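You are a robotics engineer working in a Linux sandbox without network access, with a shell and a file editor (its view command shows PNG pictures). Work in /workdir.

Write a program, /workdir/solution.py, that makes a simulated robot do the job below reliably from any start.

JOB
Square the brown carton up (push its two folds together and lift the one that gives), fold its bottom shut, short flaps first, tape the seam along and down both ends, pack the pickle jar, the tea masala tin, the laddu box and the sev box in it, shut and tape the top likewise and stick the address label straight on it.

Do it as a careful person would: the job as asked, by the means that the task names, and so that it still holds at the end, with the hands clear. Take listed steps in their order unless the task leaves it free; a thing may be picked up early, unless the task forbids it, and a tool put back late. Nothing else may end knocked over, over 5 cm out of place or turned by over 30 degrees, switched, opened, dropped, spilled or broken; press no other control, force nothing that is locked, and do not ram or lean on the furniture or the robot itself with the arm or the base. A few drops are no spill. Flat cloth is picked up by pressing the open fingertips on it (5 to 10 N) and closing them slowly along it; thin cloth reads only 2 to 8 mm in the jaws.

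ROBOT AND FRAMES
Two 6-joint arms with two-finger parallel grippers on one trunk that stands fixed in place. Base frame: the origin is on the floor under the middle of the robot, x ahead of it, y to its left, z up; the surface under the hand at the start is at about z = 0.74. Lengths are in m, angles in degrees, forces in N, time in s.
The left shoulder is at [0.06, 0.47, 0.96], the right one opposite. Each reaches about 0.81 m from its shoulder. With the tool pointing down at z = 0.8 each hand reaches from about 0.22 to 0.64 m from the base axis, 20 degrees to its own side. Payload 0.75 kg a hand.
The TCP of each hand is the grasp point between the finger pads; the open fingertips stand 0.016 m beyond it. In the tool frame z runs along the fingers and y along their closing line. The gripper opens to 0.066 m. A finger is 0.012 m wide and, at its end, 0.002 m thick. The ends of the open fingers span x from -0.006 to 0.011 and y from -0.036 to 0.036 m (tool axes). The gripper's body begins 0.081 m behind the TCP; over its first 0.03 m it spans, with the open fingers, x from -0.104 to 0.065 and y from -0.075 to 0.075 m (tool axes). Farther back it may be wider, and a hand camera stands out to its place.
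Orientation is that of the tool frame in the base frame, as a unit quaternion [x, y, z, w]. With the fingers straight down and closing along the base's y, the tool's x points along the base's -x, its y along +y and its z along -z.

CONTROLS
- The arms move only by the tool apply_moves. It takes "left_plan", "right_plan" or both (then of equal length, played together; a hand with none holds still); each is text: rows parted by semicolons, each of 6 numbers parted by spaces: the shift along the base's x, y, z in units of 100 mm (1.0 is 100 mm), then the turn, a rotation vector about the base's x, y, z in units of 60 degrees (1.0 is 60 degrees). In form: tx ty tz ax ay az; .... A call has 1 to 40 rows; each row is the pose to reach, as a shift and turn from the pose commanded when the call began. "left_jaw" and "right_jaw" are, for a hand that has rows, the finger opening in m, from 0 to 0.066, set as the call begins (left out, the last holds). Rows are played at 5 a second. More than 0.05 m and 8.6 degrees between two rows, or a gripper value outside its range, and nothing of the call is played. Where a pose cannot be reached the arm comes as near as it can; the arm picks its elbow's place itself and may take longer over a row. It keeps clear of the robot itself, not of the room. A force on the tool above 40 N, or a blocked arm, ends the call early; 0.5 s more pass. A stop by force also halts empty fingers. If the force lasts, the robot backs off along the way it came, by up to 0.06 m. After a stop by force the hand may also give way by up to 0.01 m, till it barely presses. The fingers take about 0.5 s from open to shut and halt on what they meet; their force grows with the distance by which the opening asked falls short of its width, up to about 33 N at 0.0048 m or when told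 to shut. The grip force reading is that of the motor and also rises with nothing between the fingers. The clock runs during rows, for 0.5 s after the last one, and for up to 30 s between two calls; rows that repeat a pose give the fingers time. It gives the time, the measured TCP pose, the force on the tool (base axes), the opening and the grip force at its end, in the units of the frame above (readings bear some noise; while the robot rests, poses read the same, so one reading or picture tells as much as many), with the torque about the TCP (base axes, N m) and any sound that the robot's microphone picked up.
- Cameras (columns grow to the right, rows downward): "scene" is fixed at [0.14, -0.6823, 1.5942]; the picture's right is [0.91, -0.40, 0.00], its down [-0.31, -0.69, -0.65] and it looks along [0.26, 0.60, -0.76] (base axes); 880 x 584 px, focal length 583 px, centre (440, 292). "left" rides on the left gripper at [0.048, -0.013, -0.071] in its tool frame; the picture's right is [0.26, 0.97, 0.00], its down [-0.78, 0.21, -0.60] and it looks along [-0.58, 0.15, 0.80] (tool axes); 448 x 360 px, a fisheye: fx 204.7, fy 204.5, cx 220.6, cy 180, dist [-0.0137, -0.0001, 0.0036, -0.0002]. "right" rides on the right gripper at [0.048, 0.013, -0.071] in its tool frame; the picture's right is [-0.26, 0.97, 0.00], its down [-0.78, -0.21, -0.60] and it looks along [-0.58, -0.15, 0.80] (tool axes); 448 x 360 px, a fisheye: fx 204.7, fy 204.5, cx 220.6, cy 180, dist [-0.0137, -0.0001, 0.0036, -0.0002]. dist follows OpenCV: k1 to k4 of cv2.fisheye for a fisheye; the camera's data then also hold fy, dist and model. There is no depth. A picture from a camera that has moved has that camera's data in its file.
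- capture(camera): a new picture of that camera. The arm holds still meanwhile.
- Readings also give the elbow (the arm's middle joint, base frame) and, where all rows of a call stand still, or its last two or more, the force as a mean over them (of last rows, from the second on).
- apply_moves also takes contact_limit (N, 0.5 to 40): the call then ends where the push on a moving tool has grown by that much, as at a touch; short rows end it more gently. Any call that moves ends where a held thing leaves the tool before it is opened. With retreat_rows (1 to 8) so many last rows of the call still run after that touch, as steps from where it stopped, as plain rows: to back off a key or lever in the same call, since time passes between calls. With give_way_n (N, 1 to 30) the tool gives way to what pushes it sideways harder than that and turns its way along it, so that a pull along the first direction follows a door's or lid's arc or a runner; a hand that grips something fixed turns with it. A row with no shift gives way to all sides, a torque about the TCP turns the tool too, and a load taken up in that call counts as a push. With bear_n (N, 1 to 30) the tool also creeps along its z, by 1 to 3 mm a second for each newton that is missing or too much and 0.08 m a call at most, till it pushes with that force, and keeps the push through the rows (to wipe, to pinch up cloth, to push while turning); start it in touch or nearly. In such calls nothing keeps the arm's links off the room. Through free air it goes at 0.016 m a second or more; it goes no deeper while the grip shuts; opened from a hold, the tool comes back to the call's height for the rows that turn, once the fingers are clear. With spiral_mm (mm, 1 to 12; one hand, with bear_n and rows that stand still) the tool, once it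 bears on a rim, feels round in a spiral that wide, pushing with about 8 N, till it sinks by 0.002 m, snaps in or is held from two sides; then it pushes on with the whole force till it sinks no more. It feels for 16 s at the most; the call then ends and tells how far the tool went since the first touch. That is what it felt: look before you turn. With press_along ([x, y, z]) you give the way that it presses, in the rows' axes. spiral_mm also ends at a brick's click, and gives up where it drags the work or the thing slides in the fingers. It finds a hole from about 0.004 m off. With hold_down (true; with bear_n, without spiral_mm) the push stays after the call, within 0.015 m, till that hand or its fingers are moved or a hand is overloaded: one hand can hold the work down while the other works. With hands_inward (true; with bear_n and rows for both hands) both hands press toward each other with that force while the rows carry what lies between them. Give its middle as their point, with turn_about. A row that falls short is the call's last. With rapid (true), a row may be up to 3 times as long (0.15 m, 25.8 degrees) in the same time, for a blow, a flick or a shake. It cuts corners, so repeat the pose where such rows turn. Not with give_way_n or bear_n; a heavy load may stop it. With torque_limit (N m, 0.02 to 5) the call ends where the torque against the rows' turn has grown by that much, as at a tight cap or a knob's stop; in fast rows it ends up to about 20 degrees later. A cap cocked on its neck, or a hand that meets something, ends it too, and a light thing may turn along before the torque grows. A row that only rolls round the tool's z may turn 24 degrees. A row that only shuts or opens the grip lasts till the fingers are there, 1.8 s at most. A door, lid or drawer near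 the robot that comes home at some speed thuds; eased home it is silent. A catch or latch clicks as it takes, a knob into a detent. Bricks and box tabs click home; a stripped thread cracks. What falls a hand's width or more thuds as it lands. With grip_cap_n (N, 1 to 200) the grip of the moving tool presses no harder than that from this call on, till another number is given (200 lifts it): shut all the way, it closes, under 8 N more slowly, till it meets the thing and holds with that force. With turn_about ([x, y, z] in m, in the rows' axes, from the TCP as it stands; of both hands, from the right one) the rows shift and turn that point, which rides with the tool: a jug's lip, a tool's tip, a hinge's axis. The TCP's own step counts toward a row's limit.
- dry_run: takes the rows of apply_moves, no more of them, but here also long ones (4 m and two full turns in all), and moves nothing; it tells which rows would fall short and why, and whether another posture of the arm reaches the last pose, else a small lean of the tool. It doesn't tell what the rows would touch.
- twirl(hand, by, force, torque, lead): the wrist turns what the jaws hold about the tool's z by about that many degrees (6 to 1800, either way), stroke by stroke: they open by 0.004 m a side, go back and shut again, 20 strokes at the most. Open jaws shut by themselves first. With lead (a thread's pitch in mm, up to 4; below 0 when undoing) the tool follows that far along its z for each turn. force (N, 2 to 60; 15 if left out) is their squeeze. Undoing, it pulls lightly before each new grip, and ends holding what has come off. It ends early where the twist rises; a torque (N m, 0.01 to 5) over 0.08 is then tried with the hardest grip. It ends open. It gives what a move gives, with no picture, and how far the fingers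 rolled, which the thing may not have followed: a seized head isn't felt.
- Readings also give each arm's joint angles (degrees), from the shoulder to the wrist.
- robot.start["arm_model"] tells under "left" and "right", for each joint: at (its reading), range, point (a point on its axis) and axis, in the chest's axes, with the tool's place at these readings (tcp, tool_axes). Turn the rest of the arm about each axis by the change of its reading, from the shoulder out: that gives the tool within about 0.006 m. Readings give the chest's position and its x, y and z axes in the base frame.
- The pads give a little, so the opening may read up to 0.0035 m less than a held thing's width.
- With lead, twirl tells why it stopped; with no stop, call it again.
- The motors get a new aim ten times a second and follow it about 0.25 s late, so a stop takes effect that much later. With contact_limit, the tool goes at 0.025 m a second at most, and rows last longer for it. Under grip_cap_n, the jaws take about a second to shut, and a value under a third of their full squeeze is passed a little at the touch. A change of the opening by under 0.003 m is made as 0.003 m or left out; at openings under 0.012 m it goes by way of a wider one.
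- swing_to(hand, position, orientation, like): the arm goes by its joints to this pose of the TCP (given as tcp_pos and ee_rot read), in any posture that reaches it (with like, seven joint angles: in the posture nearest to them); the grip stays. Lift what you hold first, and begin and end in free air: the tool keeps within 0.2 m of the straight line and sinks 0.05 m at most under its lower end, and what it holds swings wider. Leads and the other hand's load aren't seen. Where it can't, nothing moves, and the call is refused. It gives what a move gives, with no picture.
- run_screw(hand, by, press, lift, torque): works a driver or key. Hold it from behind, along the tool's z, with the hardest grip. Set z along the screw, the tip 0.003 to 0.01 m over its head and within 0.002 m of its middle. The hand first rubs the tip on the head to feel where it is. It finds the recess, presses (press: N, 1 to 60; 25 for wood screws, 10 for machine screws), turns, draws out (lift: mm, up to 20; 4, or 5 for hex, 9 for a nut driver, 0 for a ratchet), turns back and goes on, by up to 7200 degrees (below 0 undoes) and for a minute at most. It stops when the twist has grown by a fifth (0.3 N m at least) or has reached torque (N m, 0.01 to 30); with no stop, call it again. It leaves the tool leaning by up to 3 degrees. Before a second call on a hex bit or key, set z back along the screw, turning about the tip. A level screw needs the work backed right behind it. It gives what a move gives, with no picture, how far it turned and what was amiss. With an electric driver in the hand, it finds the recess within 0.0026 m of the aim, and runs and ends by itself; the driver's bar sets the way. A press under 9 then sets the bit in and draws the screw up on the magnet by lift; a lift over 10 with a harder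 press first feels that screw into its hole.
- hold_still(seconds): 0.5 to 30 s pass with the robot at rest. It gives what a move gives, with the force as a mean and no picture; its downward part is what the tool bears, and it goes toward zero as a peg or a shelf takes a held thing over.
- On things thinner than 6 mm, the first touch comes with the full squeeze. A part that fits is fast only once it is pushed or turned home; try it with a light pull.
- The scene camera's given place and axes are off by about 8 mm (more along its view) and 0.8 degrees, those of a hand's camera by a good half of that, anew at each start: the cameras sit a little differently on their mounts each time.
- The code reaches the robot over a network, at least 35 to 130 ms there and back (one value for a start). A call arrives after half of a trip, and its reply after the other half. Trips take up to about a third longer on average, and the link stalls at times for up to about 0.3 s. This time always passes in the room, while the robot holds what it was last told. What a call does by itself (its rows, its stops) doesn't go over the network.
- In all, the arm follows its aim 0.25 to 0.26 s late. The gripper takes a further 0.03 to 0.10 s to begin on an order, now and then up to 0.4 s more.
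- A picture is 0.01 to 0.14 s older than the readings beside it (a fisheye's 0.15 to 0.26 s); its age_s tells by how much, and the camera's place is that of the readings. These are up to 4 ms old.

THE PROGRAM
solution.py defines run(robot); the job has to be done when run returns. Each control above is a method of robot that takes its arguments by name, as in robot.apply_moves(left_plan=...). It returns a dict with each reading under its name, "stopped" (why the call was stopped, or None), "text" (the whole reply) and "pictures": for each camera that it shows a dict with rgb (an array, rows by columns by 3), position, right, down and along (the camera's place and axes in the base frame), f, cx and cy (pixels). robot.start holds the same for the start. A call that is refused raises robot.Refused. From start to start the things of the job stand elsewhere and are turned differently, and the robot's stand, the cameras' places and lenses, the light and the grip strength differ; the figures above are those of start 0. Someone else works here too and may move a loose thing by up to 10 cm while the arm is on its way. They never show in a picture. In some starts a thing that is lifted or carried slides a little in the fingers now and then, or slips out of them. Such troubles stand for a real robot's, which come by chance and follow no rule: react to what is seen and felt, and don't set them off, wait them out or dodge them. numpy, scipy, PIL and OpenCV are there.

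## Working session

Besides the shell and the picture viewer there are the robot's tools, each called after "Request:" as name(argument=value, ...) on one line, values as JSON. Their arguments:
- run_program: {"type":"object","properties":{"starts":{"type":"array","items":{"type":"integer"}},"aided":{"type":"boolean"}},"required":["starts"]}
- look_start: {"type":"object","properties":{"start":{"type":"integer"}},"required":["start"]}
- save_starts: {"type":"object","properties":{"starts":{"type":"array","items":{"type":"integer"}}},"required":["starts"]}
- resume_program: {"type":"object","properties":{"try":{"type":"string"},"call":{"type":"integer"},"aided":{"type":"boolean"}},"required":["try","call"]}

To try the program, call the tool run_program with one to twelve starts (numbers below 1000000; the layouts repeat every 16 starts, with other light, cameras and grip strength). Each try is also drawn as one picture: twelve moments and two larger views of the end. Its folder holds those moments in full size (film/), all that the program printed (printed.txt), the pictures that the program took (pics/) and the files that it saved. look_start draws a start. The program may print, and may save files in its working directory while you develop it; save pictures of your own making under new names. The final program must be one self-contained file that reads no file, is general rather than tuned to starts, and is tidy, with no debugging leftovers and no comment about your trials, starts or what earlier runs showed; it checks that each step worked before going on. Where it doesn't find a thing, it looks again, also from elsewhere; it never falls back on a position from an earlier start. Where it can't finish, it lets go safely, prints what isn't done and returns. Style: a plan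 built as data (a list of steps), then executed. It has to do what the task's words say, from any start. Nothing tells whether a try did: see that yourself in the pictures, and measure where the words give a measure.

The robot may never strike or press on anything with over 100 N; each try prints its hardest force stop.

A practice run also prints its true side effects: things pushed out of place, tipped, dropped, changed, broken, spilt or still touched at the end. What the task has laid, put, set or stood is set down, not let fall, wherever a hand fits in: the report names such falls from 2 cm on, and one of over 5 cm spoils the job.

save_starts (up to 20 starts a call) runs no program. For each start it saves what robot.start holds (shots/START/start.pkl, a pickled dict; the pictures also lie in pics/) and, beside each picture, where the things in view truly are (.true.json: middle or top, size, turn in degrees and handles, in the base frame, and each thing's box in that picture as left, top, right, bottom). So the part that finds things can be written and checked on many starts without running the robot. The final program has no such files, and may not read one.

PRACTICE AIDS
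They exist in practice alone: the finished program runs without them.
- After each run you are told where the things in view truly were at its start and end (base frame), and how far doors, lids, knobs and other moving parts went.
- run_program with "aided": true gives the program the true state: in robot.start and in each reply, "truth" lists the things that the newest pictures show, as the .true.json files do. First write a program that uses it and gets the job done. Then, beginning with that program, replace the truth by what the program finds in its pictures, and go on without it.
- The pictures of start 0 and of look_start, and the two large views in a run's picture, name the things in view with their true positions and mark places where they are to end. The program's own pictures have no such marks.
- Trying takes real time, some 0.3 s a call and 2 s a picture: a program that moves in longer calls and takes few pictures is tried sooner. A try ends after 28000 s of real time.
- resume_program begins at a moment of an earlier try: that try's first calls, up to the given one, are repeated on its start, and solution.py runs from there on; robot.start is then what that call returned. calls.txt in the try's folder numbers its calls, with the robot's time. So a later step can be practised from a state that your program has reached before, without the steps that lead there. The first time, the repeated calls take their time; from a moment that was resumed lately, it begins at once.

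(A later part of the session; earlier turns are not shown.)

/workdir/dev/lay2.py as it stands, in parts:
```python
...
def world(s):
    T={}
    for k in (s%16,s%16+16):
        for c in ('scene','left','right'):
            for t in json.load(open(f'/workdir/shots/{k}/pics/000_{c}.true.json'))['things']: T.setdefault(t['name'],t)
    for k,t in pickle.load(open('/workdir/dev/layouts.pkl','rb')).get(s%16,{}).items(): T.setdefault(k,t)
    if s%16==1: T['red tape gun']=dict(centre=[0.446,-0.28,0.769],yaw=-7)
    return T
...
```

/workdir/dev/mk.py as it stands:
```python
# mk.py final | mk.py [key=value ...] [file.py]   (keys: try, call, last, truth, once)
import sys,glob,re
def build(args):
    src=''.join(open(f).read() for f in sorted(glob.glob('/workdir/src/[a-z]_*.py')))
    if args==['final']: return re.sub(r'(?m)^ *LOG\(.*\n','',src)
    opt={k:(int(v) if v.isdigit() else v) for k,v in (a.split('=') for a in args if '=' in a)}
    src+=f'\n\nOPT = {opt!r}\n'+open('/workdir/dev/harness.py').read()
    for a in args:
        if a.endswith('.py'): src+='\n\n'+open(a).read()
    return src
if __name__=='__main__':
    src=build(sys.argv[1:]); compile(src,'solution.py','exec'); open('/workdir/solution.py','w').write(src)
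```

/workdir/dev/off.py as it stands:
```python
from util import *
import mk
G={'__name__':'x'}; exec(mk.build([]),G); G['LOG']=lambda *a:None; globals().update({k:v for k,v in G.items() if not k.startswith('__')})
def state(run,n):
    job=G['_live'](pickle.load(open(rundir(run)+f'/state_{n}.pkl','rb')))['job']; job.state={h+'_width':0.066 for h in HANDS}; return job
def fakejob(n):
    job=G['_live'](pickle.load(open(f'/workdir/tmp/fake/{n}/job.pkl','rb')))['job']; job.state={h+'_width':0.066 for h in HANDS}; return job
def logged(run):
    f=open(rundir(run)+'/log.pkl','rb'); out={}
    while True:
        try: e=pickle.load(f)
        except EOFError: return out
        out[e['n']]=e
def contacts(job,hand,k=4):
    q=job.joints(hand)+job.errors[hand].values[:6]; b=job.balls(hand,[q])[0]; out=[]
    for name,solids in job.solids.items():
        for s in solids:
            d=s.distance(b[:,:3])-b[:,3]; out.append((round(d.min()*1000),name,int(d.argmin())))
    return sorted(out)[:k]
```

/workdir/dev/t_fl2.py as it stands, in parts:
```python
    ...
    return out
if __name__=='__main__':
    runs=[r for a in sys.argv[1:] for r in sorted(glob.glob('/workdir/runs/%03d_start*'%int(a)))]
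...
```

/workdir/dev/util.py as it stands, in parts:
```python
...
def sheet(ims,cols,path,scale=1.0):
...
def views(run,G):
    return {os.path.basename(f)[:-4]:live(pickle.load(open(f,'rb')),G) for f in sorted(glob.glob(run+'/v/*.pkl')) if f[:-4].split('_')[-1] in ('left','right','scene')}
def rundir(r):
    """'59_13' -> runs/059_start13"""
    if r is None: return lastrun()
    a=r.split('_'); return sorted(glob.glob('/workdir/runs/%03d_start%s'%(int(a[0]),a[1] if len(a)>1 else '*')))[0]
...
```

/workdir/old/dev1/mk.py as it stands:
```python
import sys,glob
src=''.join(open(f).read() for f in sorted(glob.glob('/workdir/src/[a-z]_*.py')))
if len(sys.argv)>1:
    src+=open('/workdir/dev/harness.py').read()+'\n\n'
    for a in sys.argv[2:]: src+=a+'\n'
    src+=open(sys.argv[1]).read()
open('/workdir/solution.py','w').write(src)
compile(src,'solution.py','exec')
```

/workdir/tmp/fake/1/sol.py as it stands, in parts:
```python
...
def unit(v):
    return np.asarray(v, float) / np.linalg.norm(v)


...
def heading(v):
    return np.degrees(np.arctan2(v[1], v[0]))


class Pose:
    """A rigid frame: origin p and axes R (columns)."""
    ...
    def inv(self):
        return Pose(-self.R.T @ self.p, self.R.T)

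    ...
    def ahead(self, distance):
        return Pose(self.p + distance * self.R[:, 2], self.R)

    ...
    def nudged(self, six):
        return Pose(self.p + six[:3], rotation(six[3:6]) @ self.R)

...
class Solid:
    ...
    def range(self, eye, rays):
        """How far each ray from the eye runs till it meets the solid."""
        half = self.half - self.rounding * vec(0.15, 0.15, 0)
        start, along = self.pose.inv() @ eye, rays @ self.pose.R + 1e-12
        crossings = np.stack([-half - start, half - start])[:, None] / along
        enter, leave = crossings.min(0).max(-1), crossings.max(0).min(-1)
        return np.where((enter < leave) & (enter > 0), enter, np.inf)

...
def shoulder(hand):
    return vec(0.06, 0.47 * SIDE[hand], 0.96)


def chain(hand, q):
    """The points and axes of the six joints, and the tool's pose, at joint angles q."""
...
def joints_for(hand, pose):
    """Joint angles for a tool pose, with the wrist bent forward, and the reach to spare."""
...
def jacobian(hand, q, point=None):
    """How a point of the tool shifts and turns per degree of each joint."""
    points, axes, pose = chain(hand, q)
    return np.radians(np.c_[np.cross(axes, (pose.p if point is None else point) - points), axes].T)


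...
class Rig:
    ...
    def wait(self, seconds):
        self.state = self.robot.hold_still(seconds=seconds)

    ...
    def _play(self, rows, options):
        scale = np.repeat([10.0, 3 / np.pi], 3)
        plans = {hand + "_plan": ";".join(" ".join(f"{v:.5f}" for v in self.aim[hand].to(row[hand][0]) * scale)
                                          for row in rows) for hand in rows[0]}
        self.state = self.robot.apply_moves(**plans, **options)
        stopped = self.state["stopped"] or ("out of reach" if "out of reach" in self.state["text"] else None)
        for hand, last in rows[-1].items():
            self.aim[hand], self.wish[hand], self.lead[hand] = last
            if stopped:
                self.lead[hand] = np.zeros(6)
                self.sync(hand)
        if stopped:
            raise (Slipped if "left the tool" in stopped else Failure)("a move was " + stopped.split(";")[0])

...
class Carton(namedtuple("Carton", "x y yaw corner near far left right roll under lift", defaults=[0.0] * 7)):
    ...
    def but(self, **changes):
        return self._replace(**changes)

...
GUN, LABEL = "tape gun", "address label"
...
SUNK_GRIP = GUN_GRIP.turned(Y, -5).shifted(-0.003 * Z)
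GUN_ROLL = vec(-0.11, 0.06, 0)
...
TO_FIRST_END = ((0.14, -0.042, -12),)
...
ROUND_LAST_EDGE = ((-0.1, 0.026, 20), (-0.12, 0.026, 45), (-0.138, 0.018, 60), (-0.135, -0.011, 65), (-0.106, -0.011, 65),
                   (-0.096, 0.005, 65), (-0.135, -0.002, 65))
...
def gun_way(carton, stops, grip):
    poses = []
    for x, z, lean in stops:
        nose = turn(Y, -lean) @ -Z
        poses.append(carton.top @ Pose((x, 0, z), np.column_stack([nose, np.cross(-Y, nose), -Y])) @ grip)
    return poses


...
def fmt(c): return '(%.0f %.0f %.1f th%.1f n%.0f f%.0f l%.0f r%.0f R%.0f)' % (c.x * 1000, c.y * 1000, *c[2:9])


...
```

```bash
cd /workdir; W=210 V="vantage" dev/lg 80 11 | head -70
```

```text
# 080_start11
== 6 fold the bottom's long flaps [122] sim 230 real 0
  choose fold_long_flaps 0.0007 [((0.0177), (-68, -1, -0.088, 0.022), ''), ((0.0007), (24, 15, 1, -0.01), '<4 L0@2 ball38 far flap>')]
   mv 124 ('l', [-2, 2, 0, 2, 1, 0], [0, 0, 0]) ('r', [2, -3, -2, -2, 1, 0], [-5, -4, 0])
  track [126] (379 -71 -32.9 th91.0 n0 f0 l72 r72 R0) q0.66 0.2s true (387 -64 -31.8 th89.4 n1 f0 l76 r72 R0)
   mv 127 ('l', [1, 0, 0, 0, 0, 0], [-2, 2, 1])
   mv 128 ('l', [1, -1, 0, 0, 0, 0], [-2, 3, 0])
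   mv 129 ('r', [-6, 3, 2, 1, 0, 0], [0, 4, 4])
   mv 130 ('l', [1, 1, 3, -1, 1, 0], [1, 4, 4])
   mv 131 ('r', [-3, 2, 0, 0, 0, 0], [0, 0, -2])
  choose push_long_flap right 0.0199 (0.035, (-122.68809873756138), 15, 0, 180) 
   mv 132 ('r', [2, -1, 4, -2, 1, 0], [-3, -4, -1])
   mv 133 ('r', [1, 1, 7, 1, -1, 0], [3, 0, 10])
   mv 134 ('l', [-1, 0, -1, 0, 0, -1], [0, -4, -1])
   mv 135 ('l', [1, -1, 3, 0, 0, 0], [1, -4, -2])
  choose push_long_flap left 0.012 (-0.03, (57.3119012624386), 35, 45, 270) 
   mv 136 ('l', [1, -1, -3, 1, 2, 0], [-3, 3, 0])
   mv 137 ('l', [1, 1, 10, -1, -1, 1], [0, 0, 9])
   mv 139 ('l', [-1, 0, 0, 0, 0, 0], [3, -2, -1]) ('r', [0, -1, -1, 0, 0, 0], [0, 1, -2])
   mv 140 ('l', [0, -1, -1, 0, 0, 0], [-4, 4, -2]) ('r', [1, 1, 0, 0, 0, 0], [3, 2, 1])
  track [142] (387 -75 -30.3 th91.3 n51 f66 l87 r90 R0) q0.61 1.3s true (394 -67 -29.6 th91.4 n53 f52 l88 r88 R0)
== 7 tape the bottom [142] sim 290 real 104
   mv 143 ('r', [-6, -1, 0, 0, 0, 0], [0, 0, 1])
  find [144] tape gun [ 613. -438.] 5.1 q0.71 0.3s err [ -8. -13.] -0.9
  draw 0.012 5
   mv 145 ('r', [0, -1, 0, -2, 3, 0], [4, 2, -3])
  find [146] tape gun [ 614. -437.] 4.9 q0.73 0.1s err [ -7. -12.] -1.1
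   mv 147 ('r', [1, 0, 2, 0, -1, 0], [1, 2, 2])
   mv 148 ('r', [1, -1, 1, 0, 0, 0], [-2, 1, 4])
   mv 149 ('r', [1, 0, 0, 0, 0, 0], [-5, -1, 4])
   mv 150 ('r', [-6, 0, -8, -1, 2, 0], [1, 1, -9])
  held [151] tape gun [ 1.  3.  5. -1. -3.  1.] q0.72 true [ 8. 15.  8. -0. -4.  2.]
  grip [-1.   0.   1.6  0.5 -2.1 -0.9] 0.72 0.0217
   mv 152 ('r', [11, -3, -10, -4, 3, 0], [-5, -1, -5])
  held [153] tape gun [ 1.  2. -1.  0.  1.  1.] q0.68 true [ -7.   3. -11.   0.  -1.  -0.]
  grip [-1.7  2.3 -0.   0.5 -2.9 -2.1] 0.68 0.0217
  choose tape_seam left 0.0182 (-0.03, (149.6663486943035), 50, 0, 180) 
   mv 154 ('l', [-1, 1, -3, 1, 0, -1], [0, -1, 3])
   mv 155 ('l', [2, -3, 21, -2, -2, 0], [0, -2, 12])
   mv 156 ('r', [5, 2, -42, -2, 4, -1], [17, 7, -4])
  [157] stopped: stopped in row 1 (right hand): the arm was blocked; the commanded pose is now the measured one
!! [157] attempt 0 Failure('a move was stopped in row 1 (right hand): the arm was blocked') [('tape_seam', 2001), ('lead', 1983), ('_spied', 2550), ('move', 434), ('_play', 633)]
  (again)
   mv 159 ('l', [0, 0, 1, 0, 0, 0], [0, 1, 5])
   mv 160 ('l', [-1, -2, 10, -1, 0, 0], [2, -5, -1]) ('r', [4, -1, -6, -1, 1, 0], [-1, 0, -6])
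   mv 161 ('l', [1, -2, 9, 0, -1, 1], [4, 0, 1])
   mv 162 ('r', [-9, -4, 16, -2, 4, 1], [0, 0, -2])
  held [163] tape gun [-1. -4. -1. -0.  0. -2.] q0.77 true [ 6.  8.  2.  0. -1. -1.]
  grip [-1.6  0.1  0.7  0.7 -3.  -0.3] 0.77 0.0217
   mv 164 ('r', [-2, 1, -1, 0, 0, 0], [-3, 0, -1])
   mv 165 ('r', [4, 0, 3, 0, -1, 0], [-2, -1, 0])
   mv 166 ('r', [6, 1, 4, 1, -1, 0], [-1, -1, 2])
   mv 167 ('r', [4, -1, 1, 0, -1, -1], [0, 0, -3])
  find [168] tape gun [ 614. -447.] -0.2 q0.76 0.2s err [-7. -9.] -0.2
   mv 169 ('r', [4, 0, 2, -1, 2, 0], [1, 0, -3])
   mv 170 ('l', [1, 0, -8, 1, 1, 0], [-3, 3, -2]) ('r', [0, 1, -2, 0, 1, 0], [-3, -2, -2])
  track [172] (386 -77 -30.3 th91.8 n51 f66 l87 r87 R0) q0.56 1.2s true (393 -67 -29.4 th91.2 n53 f52 l88 r88 R0)
   mv 173 ('r', [-4, -2, -1, 0, 0, 0], [-1, -1, 2])
  find [174] tape gun [ 613. -448.] -0.0 q0.75 0.2s err [ -8. -10.] -0.0
  draw 0.0145 0
   mv 175 ('r', [-1, 0, 0, -1, 3, 0], [2, 1, -3])
  find [176] tape gun [ 614. -447.] -0.2 q0.76 0.1s err [-7. -9.] -0.2
   mv 177 ('r', [2, 0, 3, 0, -1, 0], [2, 1, 1])
   mv 178 ('r', [1, 0, 0, 0, 0, 0], [-2, -1, 3])
   mv 179 ('r', [1, 0, 0, 0, 0, 0], [-4, -1, 3])
   mv 180 ('r', [-6, -3, -9, 0, 2, 0], [2, 2, -8])
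  held [181] tape gun [-2.  1. 10. -0. -4.  0.] q0.73 true [ 4.  9. 14. -0. -5.  0.]
  grip [ 1.4  0.2 -0.7  0.4 -1.2 -0.3] 0.73 0.0217
   mv 182 ('r', [14, 2, -49, -5, 7, 0], [19, 5, -3])
  held [183] tape gun [  1.  -1. -12.  -0.   4.  -0.] q0.74 true [ -5.   3. -23.  -0.   3.  -0.]
```

```bash
cd /workdir/dev; cat > /tmp/t.py <<'E'
from off import *
def show(run,ns):
    L=logged(run)
    for n in ns:
        e=L[n]; s=e['state']
        if e['name']!='apply_moves': continue
        P=Pose(s['right_tcp_pos'],Rotation.from_quat(s['right_ee_rot']).as_matrix()); q,sp=joints_for('right',P)
        w=P.ahead(-0.2).p-shoulder('right')
        k=e['kw'].get('right_plan','').split(';')
        print(run,n,round(s['time_s'],1),np.delete(s['right_joint angles'],2),P.p.round(3),'r_wrist %.3f r_tcp %.3f'%(np.hypot(*w[:2]),np.hypot(*(P.p-shoulder('right'))[:2])),s['right_ft_force'],s['right_torque'],len(k),k[-1][:26])
show('80_11',range(149,163)); show('80_11',range(180,188))
show('78_7',range(199,212))
E
PYTHONPATH=/workdir/dev:$PYTHONPATH python3 /tmp/t.py; grep -A12 "== 7" ../runs/078_start7/log.txt | cut -c1-120 | tail -3; python3 - <<'E'
import sys; sys.path.insert(0,'/workdir/dev')
from off import *
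L=logged('80_11'); print(L[156]['reply']['text']); print(L[157]['reply']['text'])
E
```

```text
80_11 149 306.1 [  14.9   27.3  147.1 -160.9   39.2   -4.9] [ 0.412 -0.419  0.758] r_wrist 0.220 r_tcp 0.356 [-5.3, -0.6, 4.3] [-0.12, -0.09, 0.01] 6 0.00000 0.00000 0.00000 0.
80_11 150 308.2 [  16.     9.5  149.2 -149.5   22.3  -17.4] [ 0.403 -0.412  0.819] r_wrist 0.217 r_tcp 0.348 [1.4, 1.1, -8.6] [-0.1, 0.18, -0.01] 8 -0.06825 0.08095 0.73075 0
80_11 152 315.4 [ 19.   35.9  48.9  34.   71.7 -39.9] [ 0.593 -0.175  1.045] r_wrist 0.523 r_tcp 0.609 [-4.6, -1.3, -5.0] [-0.03, -0.03, 0.01] 32 1.83714 2.36220 2.28574 1.
80_11 154 317.7 [ 18.9  35.9  48.9  34.2  71.7 -40. ] [ 0.593 -0.175  1.045] r_wrist 0.523 r_tcp 0.609 [-4.4, -1.2, -5.3] [-0.02, -0.01, -0.03] 1 
80_11 155 320.3 [ 18.9  36.   48.8  34.2  71.7 -40. ] [ 0.593 -0.175  1.045] r_wrist 0.523 r_tcp 0.609 [-4.5, -1.1, -4.4] [0.03, -0.03, 0.01] 1 
80_11 156 321.4 [ 18.8  35.9  55.7  38.   66.7 -43.2] [ 0.591 -0.17   1.012] r_wrist 0.524 r_tcp 0.609 [17.3, 6.6, -3.7] [-0.07, 0.05, 0.06] 3 -0.12376 -0.00181 0.31386 
80_11 157 322.1 [ 18.7  35.8  56.   37.7  66.9 -43. ] [ 0.59  -0.172  1.011] r_wrist 0.524 r_tcp 0.608 [-6.2, -2.1, -5.5] [0.1, -0.1, -0.05] 20 -0.23778 0.11732 0.58238 -
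80_11 159 325.6 [ 18.7  35.9  55.9  37.7  66.9 -43.2] [ 0.59  -0.172  1.01 ] r_wrist 0.524 r_tcp 0.608 [-1.3, -1.3, -3.6] [-0.02, 0.09, 0.03] 1 
80_11 160 326.8 [ 16.   35.5  50.4  37.   74.  -41.2] [ 0.593 -0.197  1.043] r_wrist 0.521 r_tcp 0.599 [-0.8, 0.0, -5.6] [0.11, -0.05, -0.02] 3 -0.02111 -0.28051 0.59864 
80_11 161 330.2 [ 16.   35.4  50.1  37.   74.1 -41.3] [ 0.593 -0.197  1.045] r_wrist 0.521 r_tcp 0.599 [6.4, 2.6, -3.7] [0.01, 0.0, 0.02] 1 
80_11 162 337.5 [  15.5    4.8  148.6 -140.6   16.1  -28.8] [ 0.4   -0.412  0.833] r_wrist 0.219 r_tcp 0.345 [0.2, -0.5, -2.0] [-0.1, 0.23, -0.04] 33 -1.87129 -2.13123 -2.53281
80_11 180 373.1 [  14.5   10.3  148.4 -152.5   22.1  -15.3] [ 0.408 -0.416  0.817] r_wrist 0.221 r_tcp 0.352 [2.4, 1.5, -7.5] [-0.09, 0.13, -0.01] 8 -0.05988 -0.00027 0.74066 
80_11 182 380.9 [ 19.4  39.1  50.5  34.3  69.7 -40.9] [ 0.596 -0.169  1.003] r_wrist 0.536 r_tcp 0.615 [18.8, 5.4, -3.4] [-0.01, 0.08, 0.07] 35 1.71485 2.45614 2.48726 1.
80_11 184 383.3 [ 19.4  39.   50.6  34.4  69.7 -40.9] [ 0.596 -0.169  1.004] r_wrist 0.535 r_tcp 0.614 [16.5, 5.5, -3.6] [0.0, 0.02, 0.03] 1 
80_11 185 385.9 [ 19.4  38.9  50.7  34.4  69.7 -40.9] [ 0.595 -0.169  1.004] r_wrist 0.534 r_tcp 0.614 [15.1, 5.6, -5.3] [-0.03, 0.05, 0.04] 1 
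80_11 186 387.0 [ 19.5  38.8  51.5  34.2  69.5 -41. ] [ 0.594 -0.169  1.   ] r_wrist 0.534 r_tcp 0.613 [-8.5, -3.3, -5.8] [0.11, -0.04, -0.06] 7 -0.15396 -0.01051 0.51283 
78_7 199 409.8 [  41.5   28.6  145.3 -143.    42.4   -7. ] [ 0.376 -0.298  0.762] r_wrist 0.228 r_tcp 0.360 [-2.0, -0.6, 1.5] [-0.05, 0.07, -0.01] 5 -0.00991 -0.05740 -0.34392
78_7 200 412.0 [  41.5   28.7  145.1 -143.1   42.5   -7.2] [ 0.377 -0.297  0.761] r_wrist 0.229 r_tcp 0.361 [-2.5, -1.1, 3.7] [-0.19, 0.15, -0.01] 6 0.00004 0.00004 0.00010 0.
78_7 201 414.2 [  42.6   11.7  146.6 -125.1   31.2  -28.6] [ 0.373 -0.296  0.826] r_wrist 0.230 r_tcp 0.358 [2.3, 0.4, -8.4] [-0.12, 0.22, 0.02] 8 -0.01731 0.04171 0.78747 -
78_7 203 421.4 [ 23.   47.5  32.2  25.7  83.8 -37.1] [ 0.588 -0.152  1.   ] r_wrist 0.557 r_tcp 0.616 [12.2, 5.4, -2.6] [-0.03, 0.03, 0.01] 31 2.02473 1.39557 2.12296 1.
78_7 205 423.9 [ 23.   47.3  32.3  25.7  83.8 -37.1] [ 0.587 -0.152  1.001] r_wrist 0.556 r_tcp 0.616 [11.9, 3.9, -2.9] [-0.02, 0.01, 0.04] 1 
78_7 206 426.5 [ 23.   46.6  32.4  25.7  83.7 -37.1] [ 0.587 -0.152  1.009] r_wrist 0.553 r_tcp 0.615 [7.2, 2.5, -3.6] [0.02, 0.02, -0.03] 1 
78_7 207 428.1 [ 22.2  38.7  41.2  28.4  77.8 -40.8] [ 0.581 -0.157  1.048] r_wrist 0.529 r_tcp 0.608 [9.5, 4.1, -1.3] [-0.03, 0.06, 0.01] 5 -0.06669 -0.08608 0.35962 
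78_7 208 432.3 [ 24.8  34.   44.1  25.5  78.3 -38.7] [ 0.558 -0.147  1.073] r_wrist 0.511 r_tcp 0.593 [-6.7, -3.1, -7.7] [0.04, -0.05, -0.09] 18 -0.17380 0.12839 -0.02298 
78_7 209 436.9 [ 44.3  10.3  76.2   4.8  54.9 -28.4] [ 0.434 -0.086  1.108] r_wrist 0.411 r_tcp 0.536 [3.3, 2.6, 4.5] [-0.09, 0.09, 0.01] 20 -1.28304 0.59633 0.34461 -
78_7 210 438.6 [ 44.3  10.2  76.3   4.8  54.8 -28.3] [ 0.434 -0.086  1.108] r_wrist 0.411 r_tcp 0.536 [3.8, 1.9, 5.4] [0.0, 0.08, 0.04] 1 
78_7 211 443.9 [ 44.4  10.1  76.5   4.8  54.8 -28.2] [ 0.433 -0.086  1.108] r_wrist 0.410 r_tcp 0.536 [3.1, 1.8, 3.5] [-0.02, 0.07, 0.0] 1 
   mv 201 ('r', [-5, 0, -8, -1, 1, 0], [2, 0, -8])
  held [202] tape gun [-1. -1.  1.  0. -0. -0.] q0.90 true [-6.  1.  4.  0. -2. -0.]
  grip [ 0.2 -0.  -4.  -0.  -4.9  0.4] 0.9 0.0219
time_s: 321.4
left_tcp_pos: [0.3635, -0.05, 0.925]
left_ee_rot: [0.246, 0.861, -0.104, 0.432]
left_ft_force: [0.0, -1.4, 14.7]
left_torque: [0.04, -0.13, 0.09]
left_width: 0.0661
left_grip_force: 0.0
left_joint angles: [69.5, 31.2, 0.0, 86.6, -63.8, 34.8, 83.6]
left_elbow: [0.1321, 0.2768, 1.1858]
right_tcp_pos: [0.5907, -0.1705, 1.0125]
right_ee_rot: [-0.418, 0.833, 0.273, 0.241]
right_ft_force: [17.3, 6.6, -3.7]
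right_torque: [-0.07, 0.05, 0.06]
right_width: 0.0217
right_grip_force: 33.4
right_joint angles: [18.8, 35.9, 0.0, 55.7, 38.0, 66.7, -43.2]
right_elbow: [0.272, -0.398, 1.1679]
right joints allow a turn about the tool's z of: [220.0, -130.0]
chest position: [-0.0002, -0.0001, 0.9601]
chest axes: [[1.0, 0.0, 0.0001], [0.0, 1.0, 0.0], [-0.0001, 0.0, 1.0]]
time_s: 322.1
left_tcp_pos: [0.3643, -0.051, 0.9271]
left_ee_rot: [0.246, 0.86, -0.104, 0.434]
left_ft_force: [-0.2, 0.9, 6.2]
left_torque: [-0.07, -0.03, -0.04]
left_width: 0.0661
left_grip_force: 0.1
left_joint angles: [69.5, 31.2, 0.0, 86.4, -64.0, 34.8, 83.6]
left_elbow: [0.1321, 0.2768, 1.1858]
right_tcp_pos: [0.5899, -0.1717, 1.0109]
right_ee_rot: [-0.417, 0.834, 0.272, 0.237]
right_ft_force: [-6.2, -2.1, -5.5]
right_torque: [0.1, -0.1, -0.05]
right_width: 0.0217
right_grip_force: 33.2
right_joint angles: [18.7, 35.8, 0.0, 56.0, 37.7, 66.9, -43.0]
right_elbow: [0.272, -0.398, 1.1679]
right joints allow a turn about the tool's z of: [210.0, -130.0]
chest position: [-0.0001, -0.0001, 0.9601]
chest axes: [[1.0, 0.0, 0.0], [0.0, 1.0, 0.0], [0.0, 0.0, 1.0]]
stops so far: 1
stopped in row 1 (right hand): the arm was blocked; the commanded pose is now the measured one
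```

```bash
cd /workdir/dev; cat > /tmp/cmd.py <<'E'
from off import *
def P_of(s,h): return Pose(s[h+'_tcp_pos'],Rotation.from_quat(s[h+'_ee_rot']).as_matrix())
def series(runs,h='right'):
    L={}
    for r in runs:
        M=logged(r); k=min(M); L={n:e for n,e in L.items() if n<k}; L.update(M)
    st=pickle.load(open('/workdir/shots/%s/start.pkl'%runs[0].split('_')[1],'rb')); C=P_of(st,h); out=[]
    for n in sorted(L):
        e=L[n]; s=e['state']
        if e['name'] not in ('apply_moves','hold_still'): continue
        if h+'_plan' in e['kw']:
            rows=np.array([r.split() for r in e['kw'][h+'_plan'].split(';')],float)/np.repeat([10,3/np.pi],3); C=C.nudged(rows[-1])
        if e['reply']['stopped'] or 'out of reach' in e['reply']['text']: C=P_of(s,h)
        q=np.delete(np.array(s[h+'_joint angles']),2); qc=joints_for(h,C)[0]; q0=joints_for(h,P_of(s,h))[0]
        tau=np.degrees(jacobian(h,q)).T@np.r_[s[h+'_ft_force'],s[h+'_torque']]
        pts,ax,T=chain(h,q); u=unit(np.cross(ax[1],Z)); r=lambda p:(p-pts[0])@u
        g=9.81*(0.79*r(pts[0]+0.68*(pts[2]-pts[0]))+0.32*r(pts[2]+0.35*(pts[3]-pts[2]))+0.41*r(pts[2]+0.83*(pts[3]-pts[2]))+0.115*r(pts[3]+0.04*T.R[:,2])+0.8*r(pts[3]+0.1*T.R[:,2]))
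        out.append(dict(n=n,tag=e['tag'],q=q,err=qc-q0,tau=tau,g=g,w=s[h+'_width'],rw=r(pts[3]),t=s['time_s'],stop=e['reply']['stopped'],moved=h+'_plan' in e['kw']))
    return out
if __name__=='__main__':
  for runs in (['78_11','80_11'],['78_7'],['78_10'],['76_5']):
    S=series(runs)
    for e in S:
        if e['tag'][:4]=='tape' and 0.018<e['w']<0.026 and e['rw']>0.45 and e['n']<(190 if runs[0]=='78_11' else 240):
            print(runs[-1],e['n'],'q2 %.1f rw %.3f err2 %.1f err3 %.1f  ext2 %.1f g %.1f total %.1f'%(e['q'][1],e['rw'],e['err'][1],e['err'][2],e['tau'][1],e['g'],e['g']+e['tau'][1]),'STOP' if e['stop'] else '', '' if e['moved'] else '(still)')
    T=sorted((round(e['g']+e['tau'][1],1),e['n'],round(e['err'][1],1)) for e in S)[-6:]; print(runs,T)
E
PYTHONPATH=/workdir/dev:$PYTHONPATH python3 /tmp/cmd.py; cat /tmp/allfake.txt
```

```text
80_11 152 q2 35.9 rw 0.523 err2 -1.1 err3 0.6  ext2 2.6 g 9.1 total 11.7  
80_11 154 q2 35.9 rw 0.523 err2 -0.9 err3 0.3  ext2 2.8 g 9.1 total 11.9  (still)
80_11 155 q2 36.0 rw 0.523 err2 -0.9 err3 0.2  ext2 2.2 g 9.1 total 11.3  (still)
80_11 156 q2 35.9 rw 0.524 err2 -7.6 err3 1.2  ext2 3.3 g 9.1 total 12.4  
80_11 157 q2 35.8 rw 0.524 err2 0.0 err3 0.0  ext2 2.8 g 9.1 total 11.9 STOP 
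80_11 158 q2 35.9 rw 0.524 err2 -0.0 err3 -0.1  ext2 2.3 g 9.1 total 11.4  (still)
80_11 159 q2 35.9 rw 0.524 err2 -0.1 err3 0.1  ext2 2.2 g 9.1 total 11.3  (still)
80_11 160 q2 35.5 rw 0.522 err2 -3.2 err3 0.9  ext2 3.2 g 9.1 total 12.2  
80_11 161 q2 35.4 rw 0.521 err2 -3.3 err3 1.5  ext2 2.8 g 9.0 total 11.8  (still)
80_11 182 q2 39.1 rw 0.535 err2 -7.0 err3 2.1  ext2 3.0 g 9.4 total 12.3  
80_11 184 q2 39.0 rw 0.535 err2 -6.8 err3 1.9  ext2 3.0 g 9.3 total 12.3  (still)
80_11 185 q2 38.9 rw 0.535 err2 -6.6 err3 1.6  ext2 4.0 g 9.3 total 13.3  (still)
80_11 186 q2 38.8 rw 0.534 err2 0.0 err3 0.0  ext2 3.1 g 9.3 total 12.4 STOP 
80_11 187 q2 38.9 rw 0.535 err2 -0.2 err3 0.2  ext2 2.1 g 9.3 total 11.4  (still)
80_11 188 q2 38.9 rw 0.535 err2 -0.1 err3 0.1  ext2 2.5 g 9.3 total 11.8  (still)
80_11 189 q2 36.4 rw 0.526 err2 -2.9 err3 0.8  ext2 2.7 g 9.1 total 11.8  
['78_11', '80_11'] [(np.float64(12.4), 156, np.float64(-7.6)), (np.float64(12.4), 186, np.float64(0.0)), (np.float64(12.4), 225, np.float64(-0.1)), (np.float64(12.4), 228, np.float64(-2.6)), (np.float64(13.1), 227, np.float64(-2.5)), (np.float64(13.3), 185, np.float64(-6.6))]
78_7 203 q2 47.5 rw 0.557 err2 -6.1 err3 3.6  ext2 2.2 g 9.8 total 11.9  
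78_7 205 q2 47.3 rw 0.556 err2 -5.8 err3 3.2  ext2 2.3 g 9.8 total 12.1  (still)
78_7 206 q2 46.6 rw 0.553 err2 -5.0 err3 3.1  ext2 2.6 g 9.7 total 12.3  (still)
78_7 207 q2 38.7 rw 0.529 err2 -5.1 err3 3.8  ext2 1.8 g 9.3 total 11.0  
78_7 208 q2 34.0 rw 0.511 err2 -1.8 err3 2.5  ext2 3.6 g 8.9 total 12.5  
78_7 214 q2 33.5 rw 0.501 err2 1.0 err3 -1.3  ext2 1.6 g 8.5 total 10.1  
78_7 215 q2 32.0 rw 0.477 err2 1.0 err3 0.1  ext2 0.9 g 8.2 total 9.1  
78_7 216 q2 21.8 rw 0.457 err2 0.8 err3 -0.6  ext2 1.0 g 7.7 total 8.6  
78_7 217 q2 21.8 rw 0.458 err2 0.8 err3 -0.6  ext2 1.6 g 7.7 total 9.3  (still)
78_7 218 q2 21.9 rw 0.458 err2 0.7 err3 -0.5  ext2 1.9 g 7.7 total 9.6  (still)
78_7 219 q2 20.1 rw 0.456 err2 -2.3 err3 -0.3  ext2 2.7 g 7.6 total 10.3  
['78_7'] [(np.float64(11.6), 500, np.float64(-0.8)), (np.float64(11.9), 203, np.float64(-6.1)), (np.float64(12.0), 498, np.float64(-1.5)), (np.float64(12.1), 205, np.float64(-5.8)), (np.float64(12.3), 206, np.float64(-5.0)), (np.float64(12.5), 208, np.float64(-1.8))]
78_10 185 q2 52.7 rw 0.551 err2 0.0 err3 0.0  ext2 1.7 g 9.8 total 11.5  
78_10 186 q2 52.6 rw 0.548 err2 0.4 err3 0.5  ext2 1.9 g 9.8 total 11.6  (still)
78_10 187 q2 52.7 rw 0.549 err2 -0.5 err3 2.2  ext2 2.1 g 9.8 total 11.9  (still)
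78_10 188 q2 43.7 rw 0.550 err2 0.0 err3 0.0  ext2 1.9 g 9.5 total 11.3 STOP 
78_10 189 q2 44.5 rw 0.552 err2 -0.8 err3 -1.0  ext2 3.1 g 9.5 total 12.6  (still)
78_10 190 q2 44.5 rw 0.552 err2 -0.8 err3 -0.9  ext2 2.9 g 9.5 total 12.4  (still)
78_10 191 q2 42.0 rw 0.545 err2 -2.6 err3 -2.5  ext2 3.4 g 9.3 total 12.7  
78_10 192 q2 41.9 rw 0.544 err2 -2.7 err3 -1.8  ext2 3.2 g 9.3 total 12.5  (still)
78_10 213 q2 40.8 rw 0.537 err2 -1.1 err3 0.4  ext2 0.9 g 9.4 total 10.2  
78_10 215 q2 40.8 rw 0.538 err2 -1.2 err3 0.4  ext2 1.3 g 9.4 total 10.6  (still)
78_10 216 q2 40.9 rw 0.538 err2 -1.2 err3 0.3  ext2 2.2 g 9.4 total 11.5  (still)
78_10 217 q2 34.2 rw 0.516 err2 -3.6 err3 0.5  ext2 1.9 g 8.9 total 10.8  
78_10 218 q2 30.1 rw 0.498 err2 -0.9 err3 -0.5  ext2 2.8 g 8.6 total 11.4  
78_10 224 q2 39.1 rw 0.527 err2 -0.6 err3 -1.1  ext2 1.2 g 8.9 total 10.1  
78_10 225 q2 36.1 rw 0.500 err2 -0.3 err3 0.0  ext2 0.6 g 8.5 total 9.2  
78_10 226 q2 26.1 rw 0.479 err2 -0.3 err3 -1.1  ext2 1.9 g 8.0 total 10.0  
78_10 227 q2 26.2 rw 0.480 err2 -0.4 err3 -0.9  ext2 2.1 g 8.0 total 10.2  (still)
78_10 228 q2 26.2 rw 0.480 err2 -0.5 err3 -0.7  ext2 2.1 g 8.0 total 10.2  (still)
78_10 229 q2 25.0 rw 0.480 err2 -3.4 err3 -0.1  ext2 2.9 g 8.0 total 10.9  
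['78_10'] [(np.float64(11.6), 186, np.float64(0.4)), (np.float64(11.9), 187, np.float64(-0.5)), (np.float64(12.4), 190, np.float64(-0.8)), (np.float64(12.5), 192, np.float64(-2.7)), (np.float64(12.6), 189, np.float64(-0.8)), (np.float64(12.7), 191, np.float64(-2.6))]
76_5 171 q2 29.7 rw 0.500 err2 -3.7 err3 1.2  ext2 2.4 g 8.6 total 11.0  
76_5 173 q2 29.6 rw 0.500 err2 -3.7 err3 1.2  ext2 2.0 g 8.6 total 10.6  (still)
76_5 174 q2 29.5 rw 0.500 err2 -3.6 err3 1.0  ext2 2.2 g 8.6 total 10.8  (still)
76_5 175 q2 24.2 rw 0.477 err2 -3.5 err3 1.3  ext2 2.3 g 8.2 total 10.4  
76_5 176 q2 20.4 rw 0.460 err2 -0.7 err3 0.4  ext2 2.2 g 7.8 total 10.1  
76_5 182 q2 41.6 rw 0.536 err2 1.0 err3 -1.6  ext2 1.4 g 9.1 total 10.5  
76_5 183 q2 38.1 rw 0.508 err2 1.2 err3 -0.5  ext2 0.5 g 8.7 total 9.2  
76_5 184 q2 28.0 rw 0.487 err2 1.1 err3 -1.8  ext2 2.0 g 8.2 total 10.2  
76_5 185 q2 28.0 rw 0.487 err2 1.0 err3 -1.6  ext2 2.0 g 8.2 total 10.2  (still)
76_5 186 q2 28.1 rw 0.487 err2 1.0 err3 -1.5  ext2 1.5 g 8.2 total 9.7  (still)
76_5 187 q2 26.0 rw 0.484 err2 -1.4 err3 -1.9  ext2 3.1 g 8.1 total 11.2  
['76_5'] [(np.float64(10.8), 411, np.float64(-0.4)), (np.float64(11.0), 171, np.float64(-3.7)), (np.float64(11.0), 414, np.float64(-0.3)), (np.float64(11.1), 425, np.float64(-1.5)), (np.float64(11.2), 187, np.float64(-1.4)), (np.float64(11.2), 413, np.float64(-2.8))]
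--- 0
== END [375] sim 702 real 56
--- 1
== END [379] sim 709 real 60
--- 2
== END [380] sim 727 real 60
--- 3
== END [367] sim 690 real 57
--- 4
== END [379] sim 718 real 59
--- 5
== END [379] sim 710 real 58
--- 6
== END [369] sim 711 real 51
--- 7
== END [378] sim 704 real 58
--- 8
== END [379] sim 708 real 59
--- 9
== END [377] sim 705 real 59
--- 10
== END [387] sim 716 real 59
--- 11
== END [376] sim 700 real 57
--- 12
  draw -0.0182 5
!! [109] attempt 0 Failure('the hand has no room at the gun') [('tape_seam', 1987), ('take_gun', 1929)]
STOPPED at 7 tape the bottom
--- 13
== END [378] sim 704 real 54
--- 14
== END [380] sim 730 real 53
--- 15
== END [379] sim 707 real 58
```

```bash
cd /workdir/dev; cat > /tmp/t.py <<'E'
from off import *
def tq(p,grip=SUNK_GRIP):
    q=joints_for('right',p)[0]; pts,ax,T=chain('right',q); u=unit(np.cross(ax[1],Z)); r=lambda p:(p-pts[0])@u
    return 9.81*(0.79*r(pts[0]+0.68*(pts[2]-pts[0]))+0.32*r(pts[2]+0.35*(pts[3]-pts[2]))+0.41*r(pts[2]+0.83*(pts[3]-pts[2]))+0.115*r(pts[3]+0.04*T.R[:,2])+0.8*r(pts[3]+0.1*T.R[:,2])+0.45*r(p@grip.inv()@GUN_ROLL)), r(pts[3])
job=state('78_11',122); c=job.carton
for x,y in ((0.39,-0.07),(0.375,-0.07),(0.345,-0.07),(0.375,-0.11),(0.345,-0.11),(0.39,-0.13),(0.345,-0.01),(0.33,-0.03),(0.33,-0.05)):
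    out=[]
    for yaw in (-26,-30,-34,-38,-42):
        cc=c.but(x=x,y=y,yaw=yaw)
        a=max(tq(p) for p in gun_way(cc,TO_FIRST_END,SUNK_GRIP)); b=max(tq(p) for p in gun_way(cc,ROUND_LAST_EDGE,SUNK_GRIP))
        out.append('%d: %.1f(%.2f)/%.1f(%.2f)'%(yaw,*a,*b))
    print(x,y,'  '.join(out))
for n in range(16):
    job=fakejob(n) if os.path.exists(f'/workdir/tmp/fake/{n}/job.pkl') else None
    st=[l.strip() for l in open(f'/workdir/tmp/fake/{n}/log.txt') if 'station' in l or 'draw' in l][:2]
    e=[l for l in open(f'/workdir/tmp/fake/{n}/log.txt') if l.startswith('flat')][0].split('edge')[1].strip()
    from lay2 import world
    T=world(n); g=T.get('red tape gun')
    print(n,st,e[:32],g and (np.round(g['centre'][:2],3).tolist(),g['yaw']))
E
PYTHONPATH=/workdir/dev:$PYTHONPATH python3 /tmp/t.py
```

```text
0.39 -0.07 -26: 12.0(0.54)/10.5(0.50)  -30: 11.6(0.52)/11.1(0.53)  -34: 11.2(0.50)/11.7(0.56)  -38: 10.7(0.48)/12.3(0.59)  -42: 10.3(0.46)/12.6(0.60)
0.375 -0.07 -26: 11.7(0.52)/10.5(0.51)  -30: 11.2(0.50)/11.1(0.53)  -34: 10.8(0.49)/11.7(0.56)  -38: 10.4(0.47)/12.3(0.59)  -42: 10.0(0.45)/12.5(0.60)
0.345 -0.07 -26: 11.0(0.49)/10.6(0.51)  -30: 10.5(0.48)/11.2(0.54)  -34: 10.1(0.46)/11.8(0.57)  -38: 9.7(0.44)/12.4(0.59)  -42: 9.3(0.42)/12.5(0.60)
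0.375 -0.11 -26: 11.3(0.51)/9.6(0.47)  -30: 10.8(0.49)/10.1(0.50)  -34: 10.4(0.47)/10.7(0.52)  -38: 10.0(0.46)/11.3(0.55)  -42: 9.6(0.44)/11.8(0.57)
0.345 -0.11 -26: 10.5(0.48)/9.7(0.48)  -30: 10.1(0.46)/10.2(0.50)  -34: 9.7(0.44)/10.8(0.53)  -38: 9.3(0.43)/11.3(0.56)  -42: 8.9(0.41)/11.9(0.58)
0.39 -0.13 -26: 11.5(0.52)/9.1(0.44)  -30: 11.0(0.50)/9.6(0.47)  -34: 10.6(0.48)/10.2(0.50)  -38: 10.2(0.46)/10.8(0.53)  -42: 9.8(0.45)/11.4(0.55)
0.345 -0.01 -26: 11.7(0.52)/12.1(0.57)  -30: 11.3(0.50)/12.6(0.60)  -34: 10.8(0.48)/12.7(0.60)  -38: 10.4(0.46)/12.7(0.60)  -42: 10.0(0.45)/12.8(0.60)
0.33 -0.03 -26: 11.1(0.50)/11.6(0.56)  -30: 10.7(0.48)/12.2(0.58)  -34: 10.3(0.46)/12.5(0.60)  -38: 9.8(0.44)/12.6(0.60)  -42: 9.4(0.42)/12.6(0.60)
0.33 -0.05 -26: 10.9(0.49)/11.1(0.54)  -30: 10.4(0.47)/11.7(0.57)  -34: 10.0(0.45)/12.3(0.59)  -38: 9.6(0.43)/12.5(0.60)  -42: 9.1(0.41)/12.5(0.60)
0 ['station [  0.39  -0.11 -36.  ] 0.0137', 'draw 0.0168 0'] [ 0.288 -0.4    0.74 ] 0.0 ([0.488, -0.327], 1.0)
1 ['station [  0.36  -0.09 -33.  ] 0.0175', 'draw 0.0175 0'] [0.256 0.036 0.74 ] 0.0 ([0.446, -0.28], -7)
2 ['station [  0.36  -0.05 -27.  ] 0.0067', 'draw -0.0019 10'] [ 0.244 -0.4    0.74 ] 0.0 ([0.444, -0.177], -6.0)
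3 ['station [  0.36  -0.09 -33.  ] 0.0168', 'draw 0.0127 5'] [ 0.228 -0.208  0.74 ] 0.0 ([0.46, -0.354], 0.0)
4 ['station [  0.36  -0.07 -33.  ] 0.0099', 'draw 0.0053 0'] [ 0.216 -0.4    0.74 ] 0.0 ([0.41, -0.248], -2.0)
5 ['station [  0.36  -0.09 -33.  ] 0.0175', 'draw 0.0174 0'] [ 0.256 -0.4    0.74 ] 0.0 ([0.447, -0.283], -6.0)
6 ['station [  0.405  -0.11  -39.   ] 0.0128', 'draw 0.0117 10'] [0.304 0.188 0.74 ] 0.0 ([0.498, -0.28], -3.0)
7 ['station [  0.36  -0.09 -33.  ] 0.0175', 'draw 0.0169 0'] [ 0.236 -0.336  0.74 ] 0.0 ([0.426, -0.295], 3.0)
8 ['station [  0.345  -0.07  -30.   ] 0.0139', 'draw 0.0099 5'] [ 0.248 -0.4    0.74 ] 0.0 ([0.46, -0.254], 0.0)
9 ['station [  0.36  -0.07 -33.  ] 0.0104', 'draw 0.0058 10'] [ 0.252 -0.292  0.74 ] 0.0 ([0.418, -0.297], 6.0)
10 ['station [  0.36  -0.09 -33.  ] 0.0175', 'draw 0.0166 0'] [ 0.2   -0.384  0.74 ] 0.0 None
11 ['station [  0.36  -0.09 -33.  ] 0.0175', 'draw 0.0166 0'] [ 0.24 -0.4   0.74] 0.0 None
12 ['station [  0.36  -0.07 -42.  ] 0.0076', 'draw -0.0182 5'] [ 0.244 -0.064  0.74 ] 0.0 ([0.447, -0.187], 0.0)
13 ['station [  0.375  -0.11  -36.   ] 0.0146', 'draw 0.0112 0'] [0.268 0.016 0.74 ] 0.0 ([0.417, -0.345], -4.0)
14 ['station [  0.405  -0.07  -36.   ] -0.0003', 'draw 0.0042 0'] [0.316 0.116 0.74 ] 0.0 ([0.522, -0.228], 7.0)
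15 ['station [  0.36  -0.09 -33.  ] 0.0175', 'draw 0.0168 0'] [ 0.224 -0.4    0.74 ] 0.0 ([0.437, -0.324], 1.0)
```

```bash
cd /workdir/dev; cat > /tmp/t.py <<'E'
from off import *
ims=[]
for r in ('78_2','78_12','78_11','76_14'):
    d=rundir(r); V=views(d,G); 
    ks=[k for k in V if k.endswith('right')]
    st=sorted(int(f.split('state_')[1][:-4]) for f in glob.glob(d+'/state_*.pkl'))
    ks=[k for k in ks if st[1]<int(k[:4])<=st[2]][:2]
    ims+=[V[k].rgb for k in ks]
    job=state(r,st[2]); print(r,{n:(job.places[n].p.round(3).tolist(),round(heading(job.places[n].R[:,0]))) for n in (GUN,LABEL)},fmt(job.carton))
sheet(ims,4,'/workdir/tmp/a.png')
E
PYTHONPATH=/workdir/dev:$PYTHONPATH python3 /tmp/t.py
```

```text
78_2 {'tape gun': ([0.586, -0.239, 0.772], -5), 'address label': ([0.44, -0.346, 0.819], 0)} (422 92 -62.5 th2.0 n0 f0 l0 r0 R90)
78_12 {'tape gun': ([0.595, -0.228, 0.769], 1), 'address label': ([0.383, -0.345, 0.815], 2)} (433 61 -83.1 th2.0 n0 f0 l0 r0 R90)
78_11 {'tape gun': ([0.615, -0.437, 0.77], 5), 'address label': ([0.411, -0.558, 0.816], 0)} (462 -148 -82.4 th2.0 n0 f0 l0 r0 R90)
76_14 {'tape gun': ([0.681, -0.251, 0.769], 8), 'address label': ([0.377, -0.397, 0.815], -4)} (438 12 -103.7 th2.0 n0 f0 l0 r0 R90)
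```

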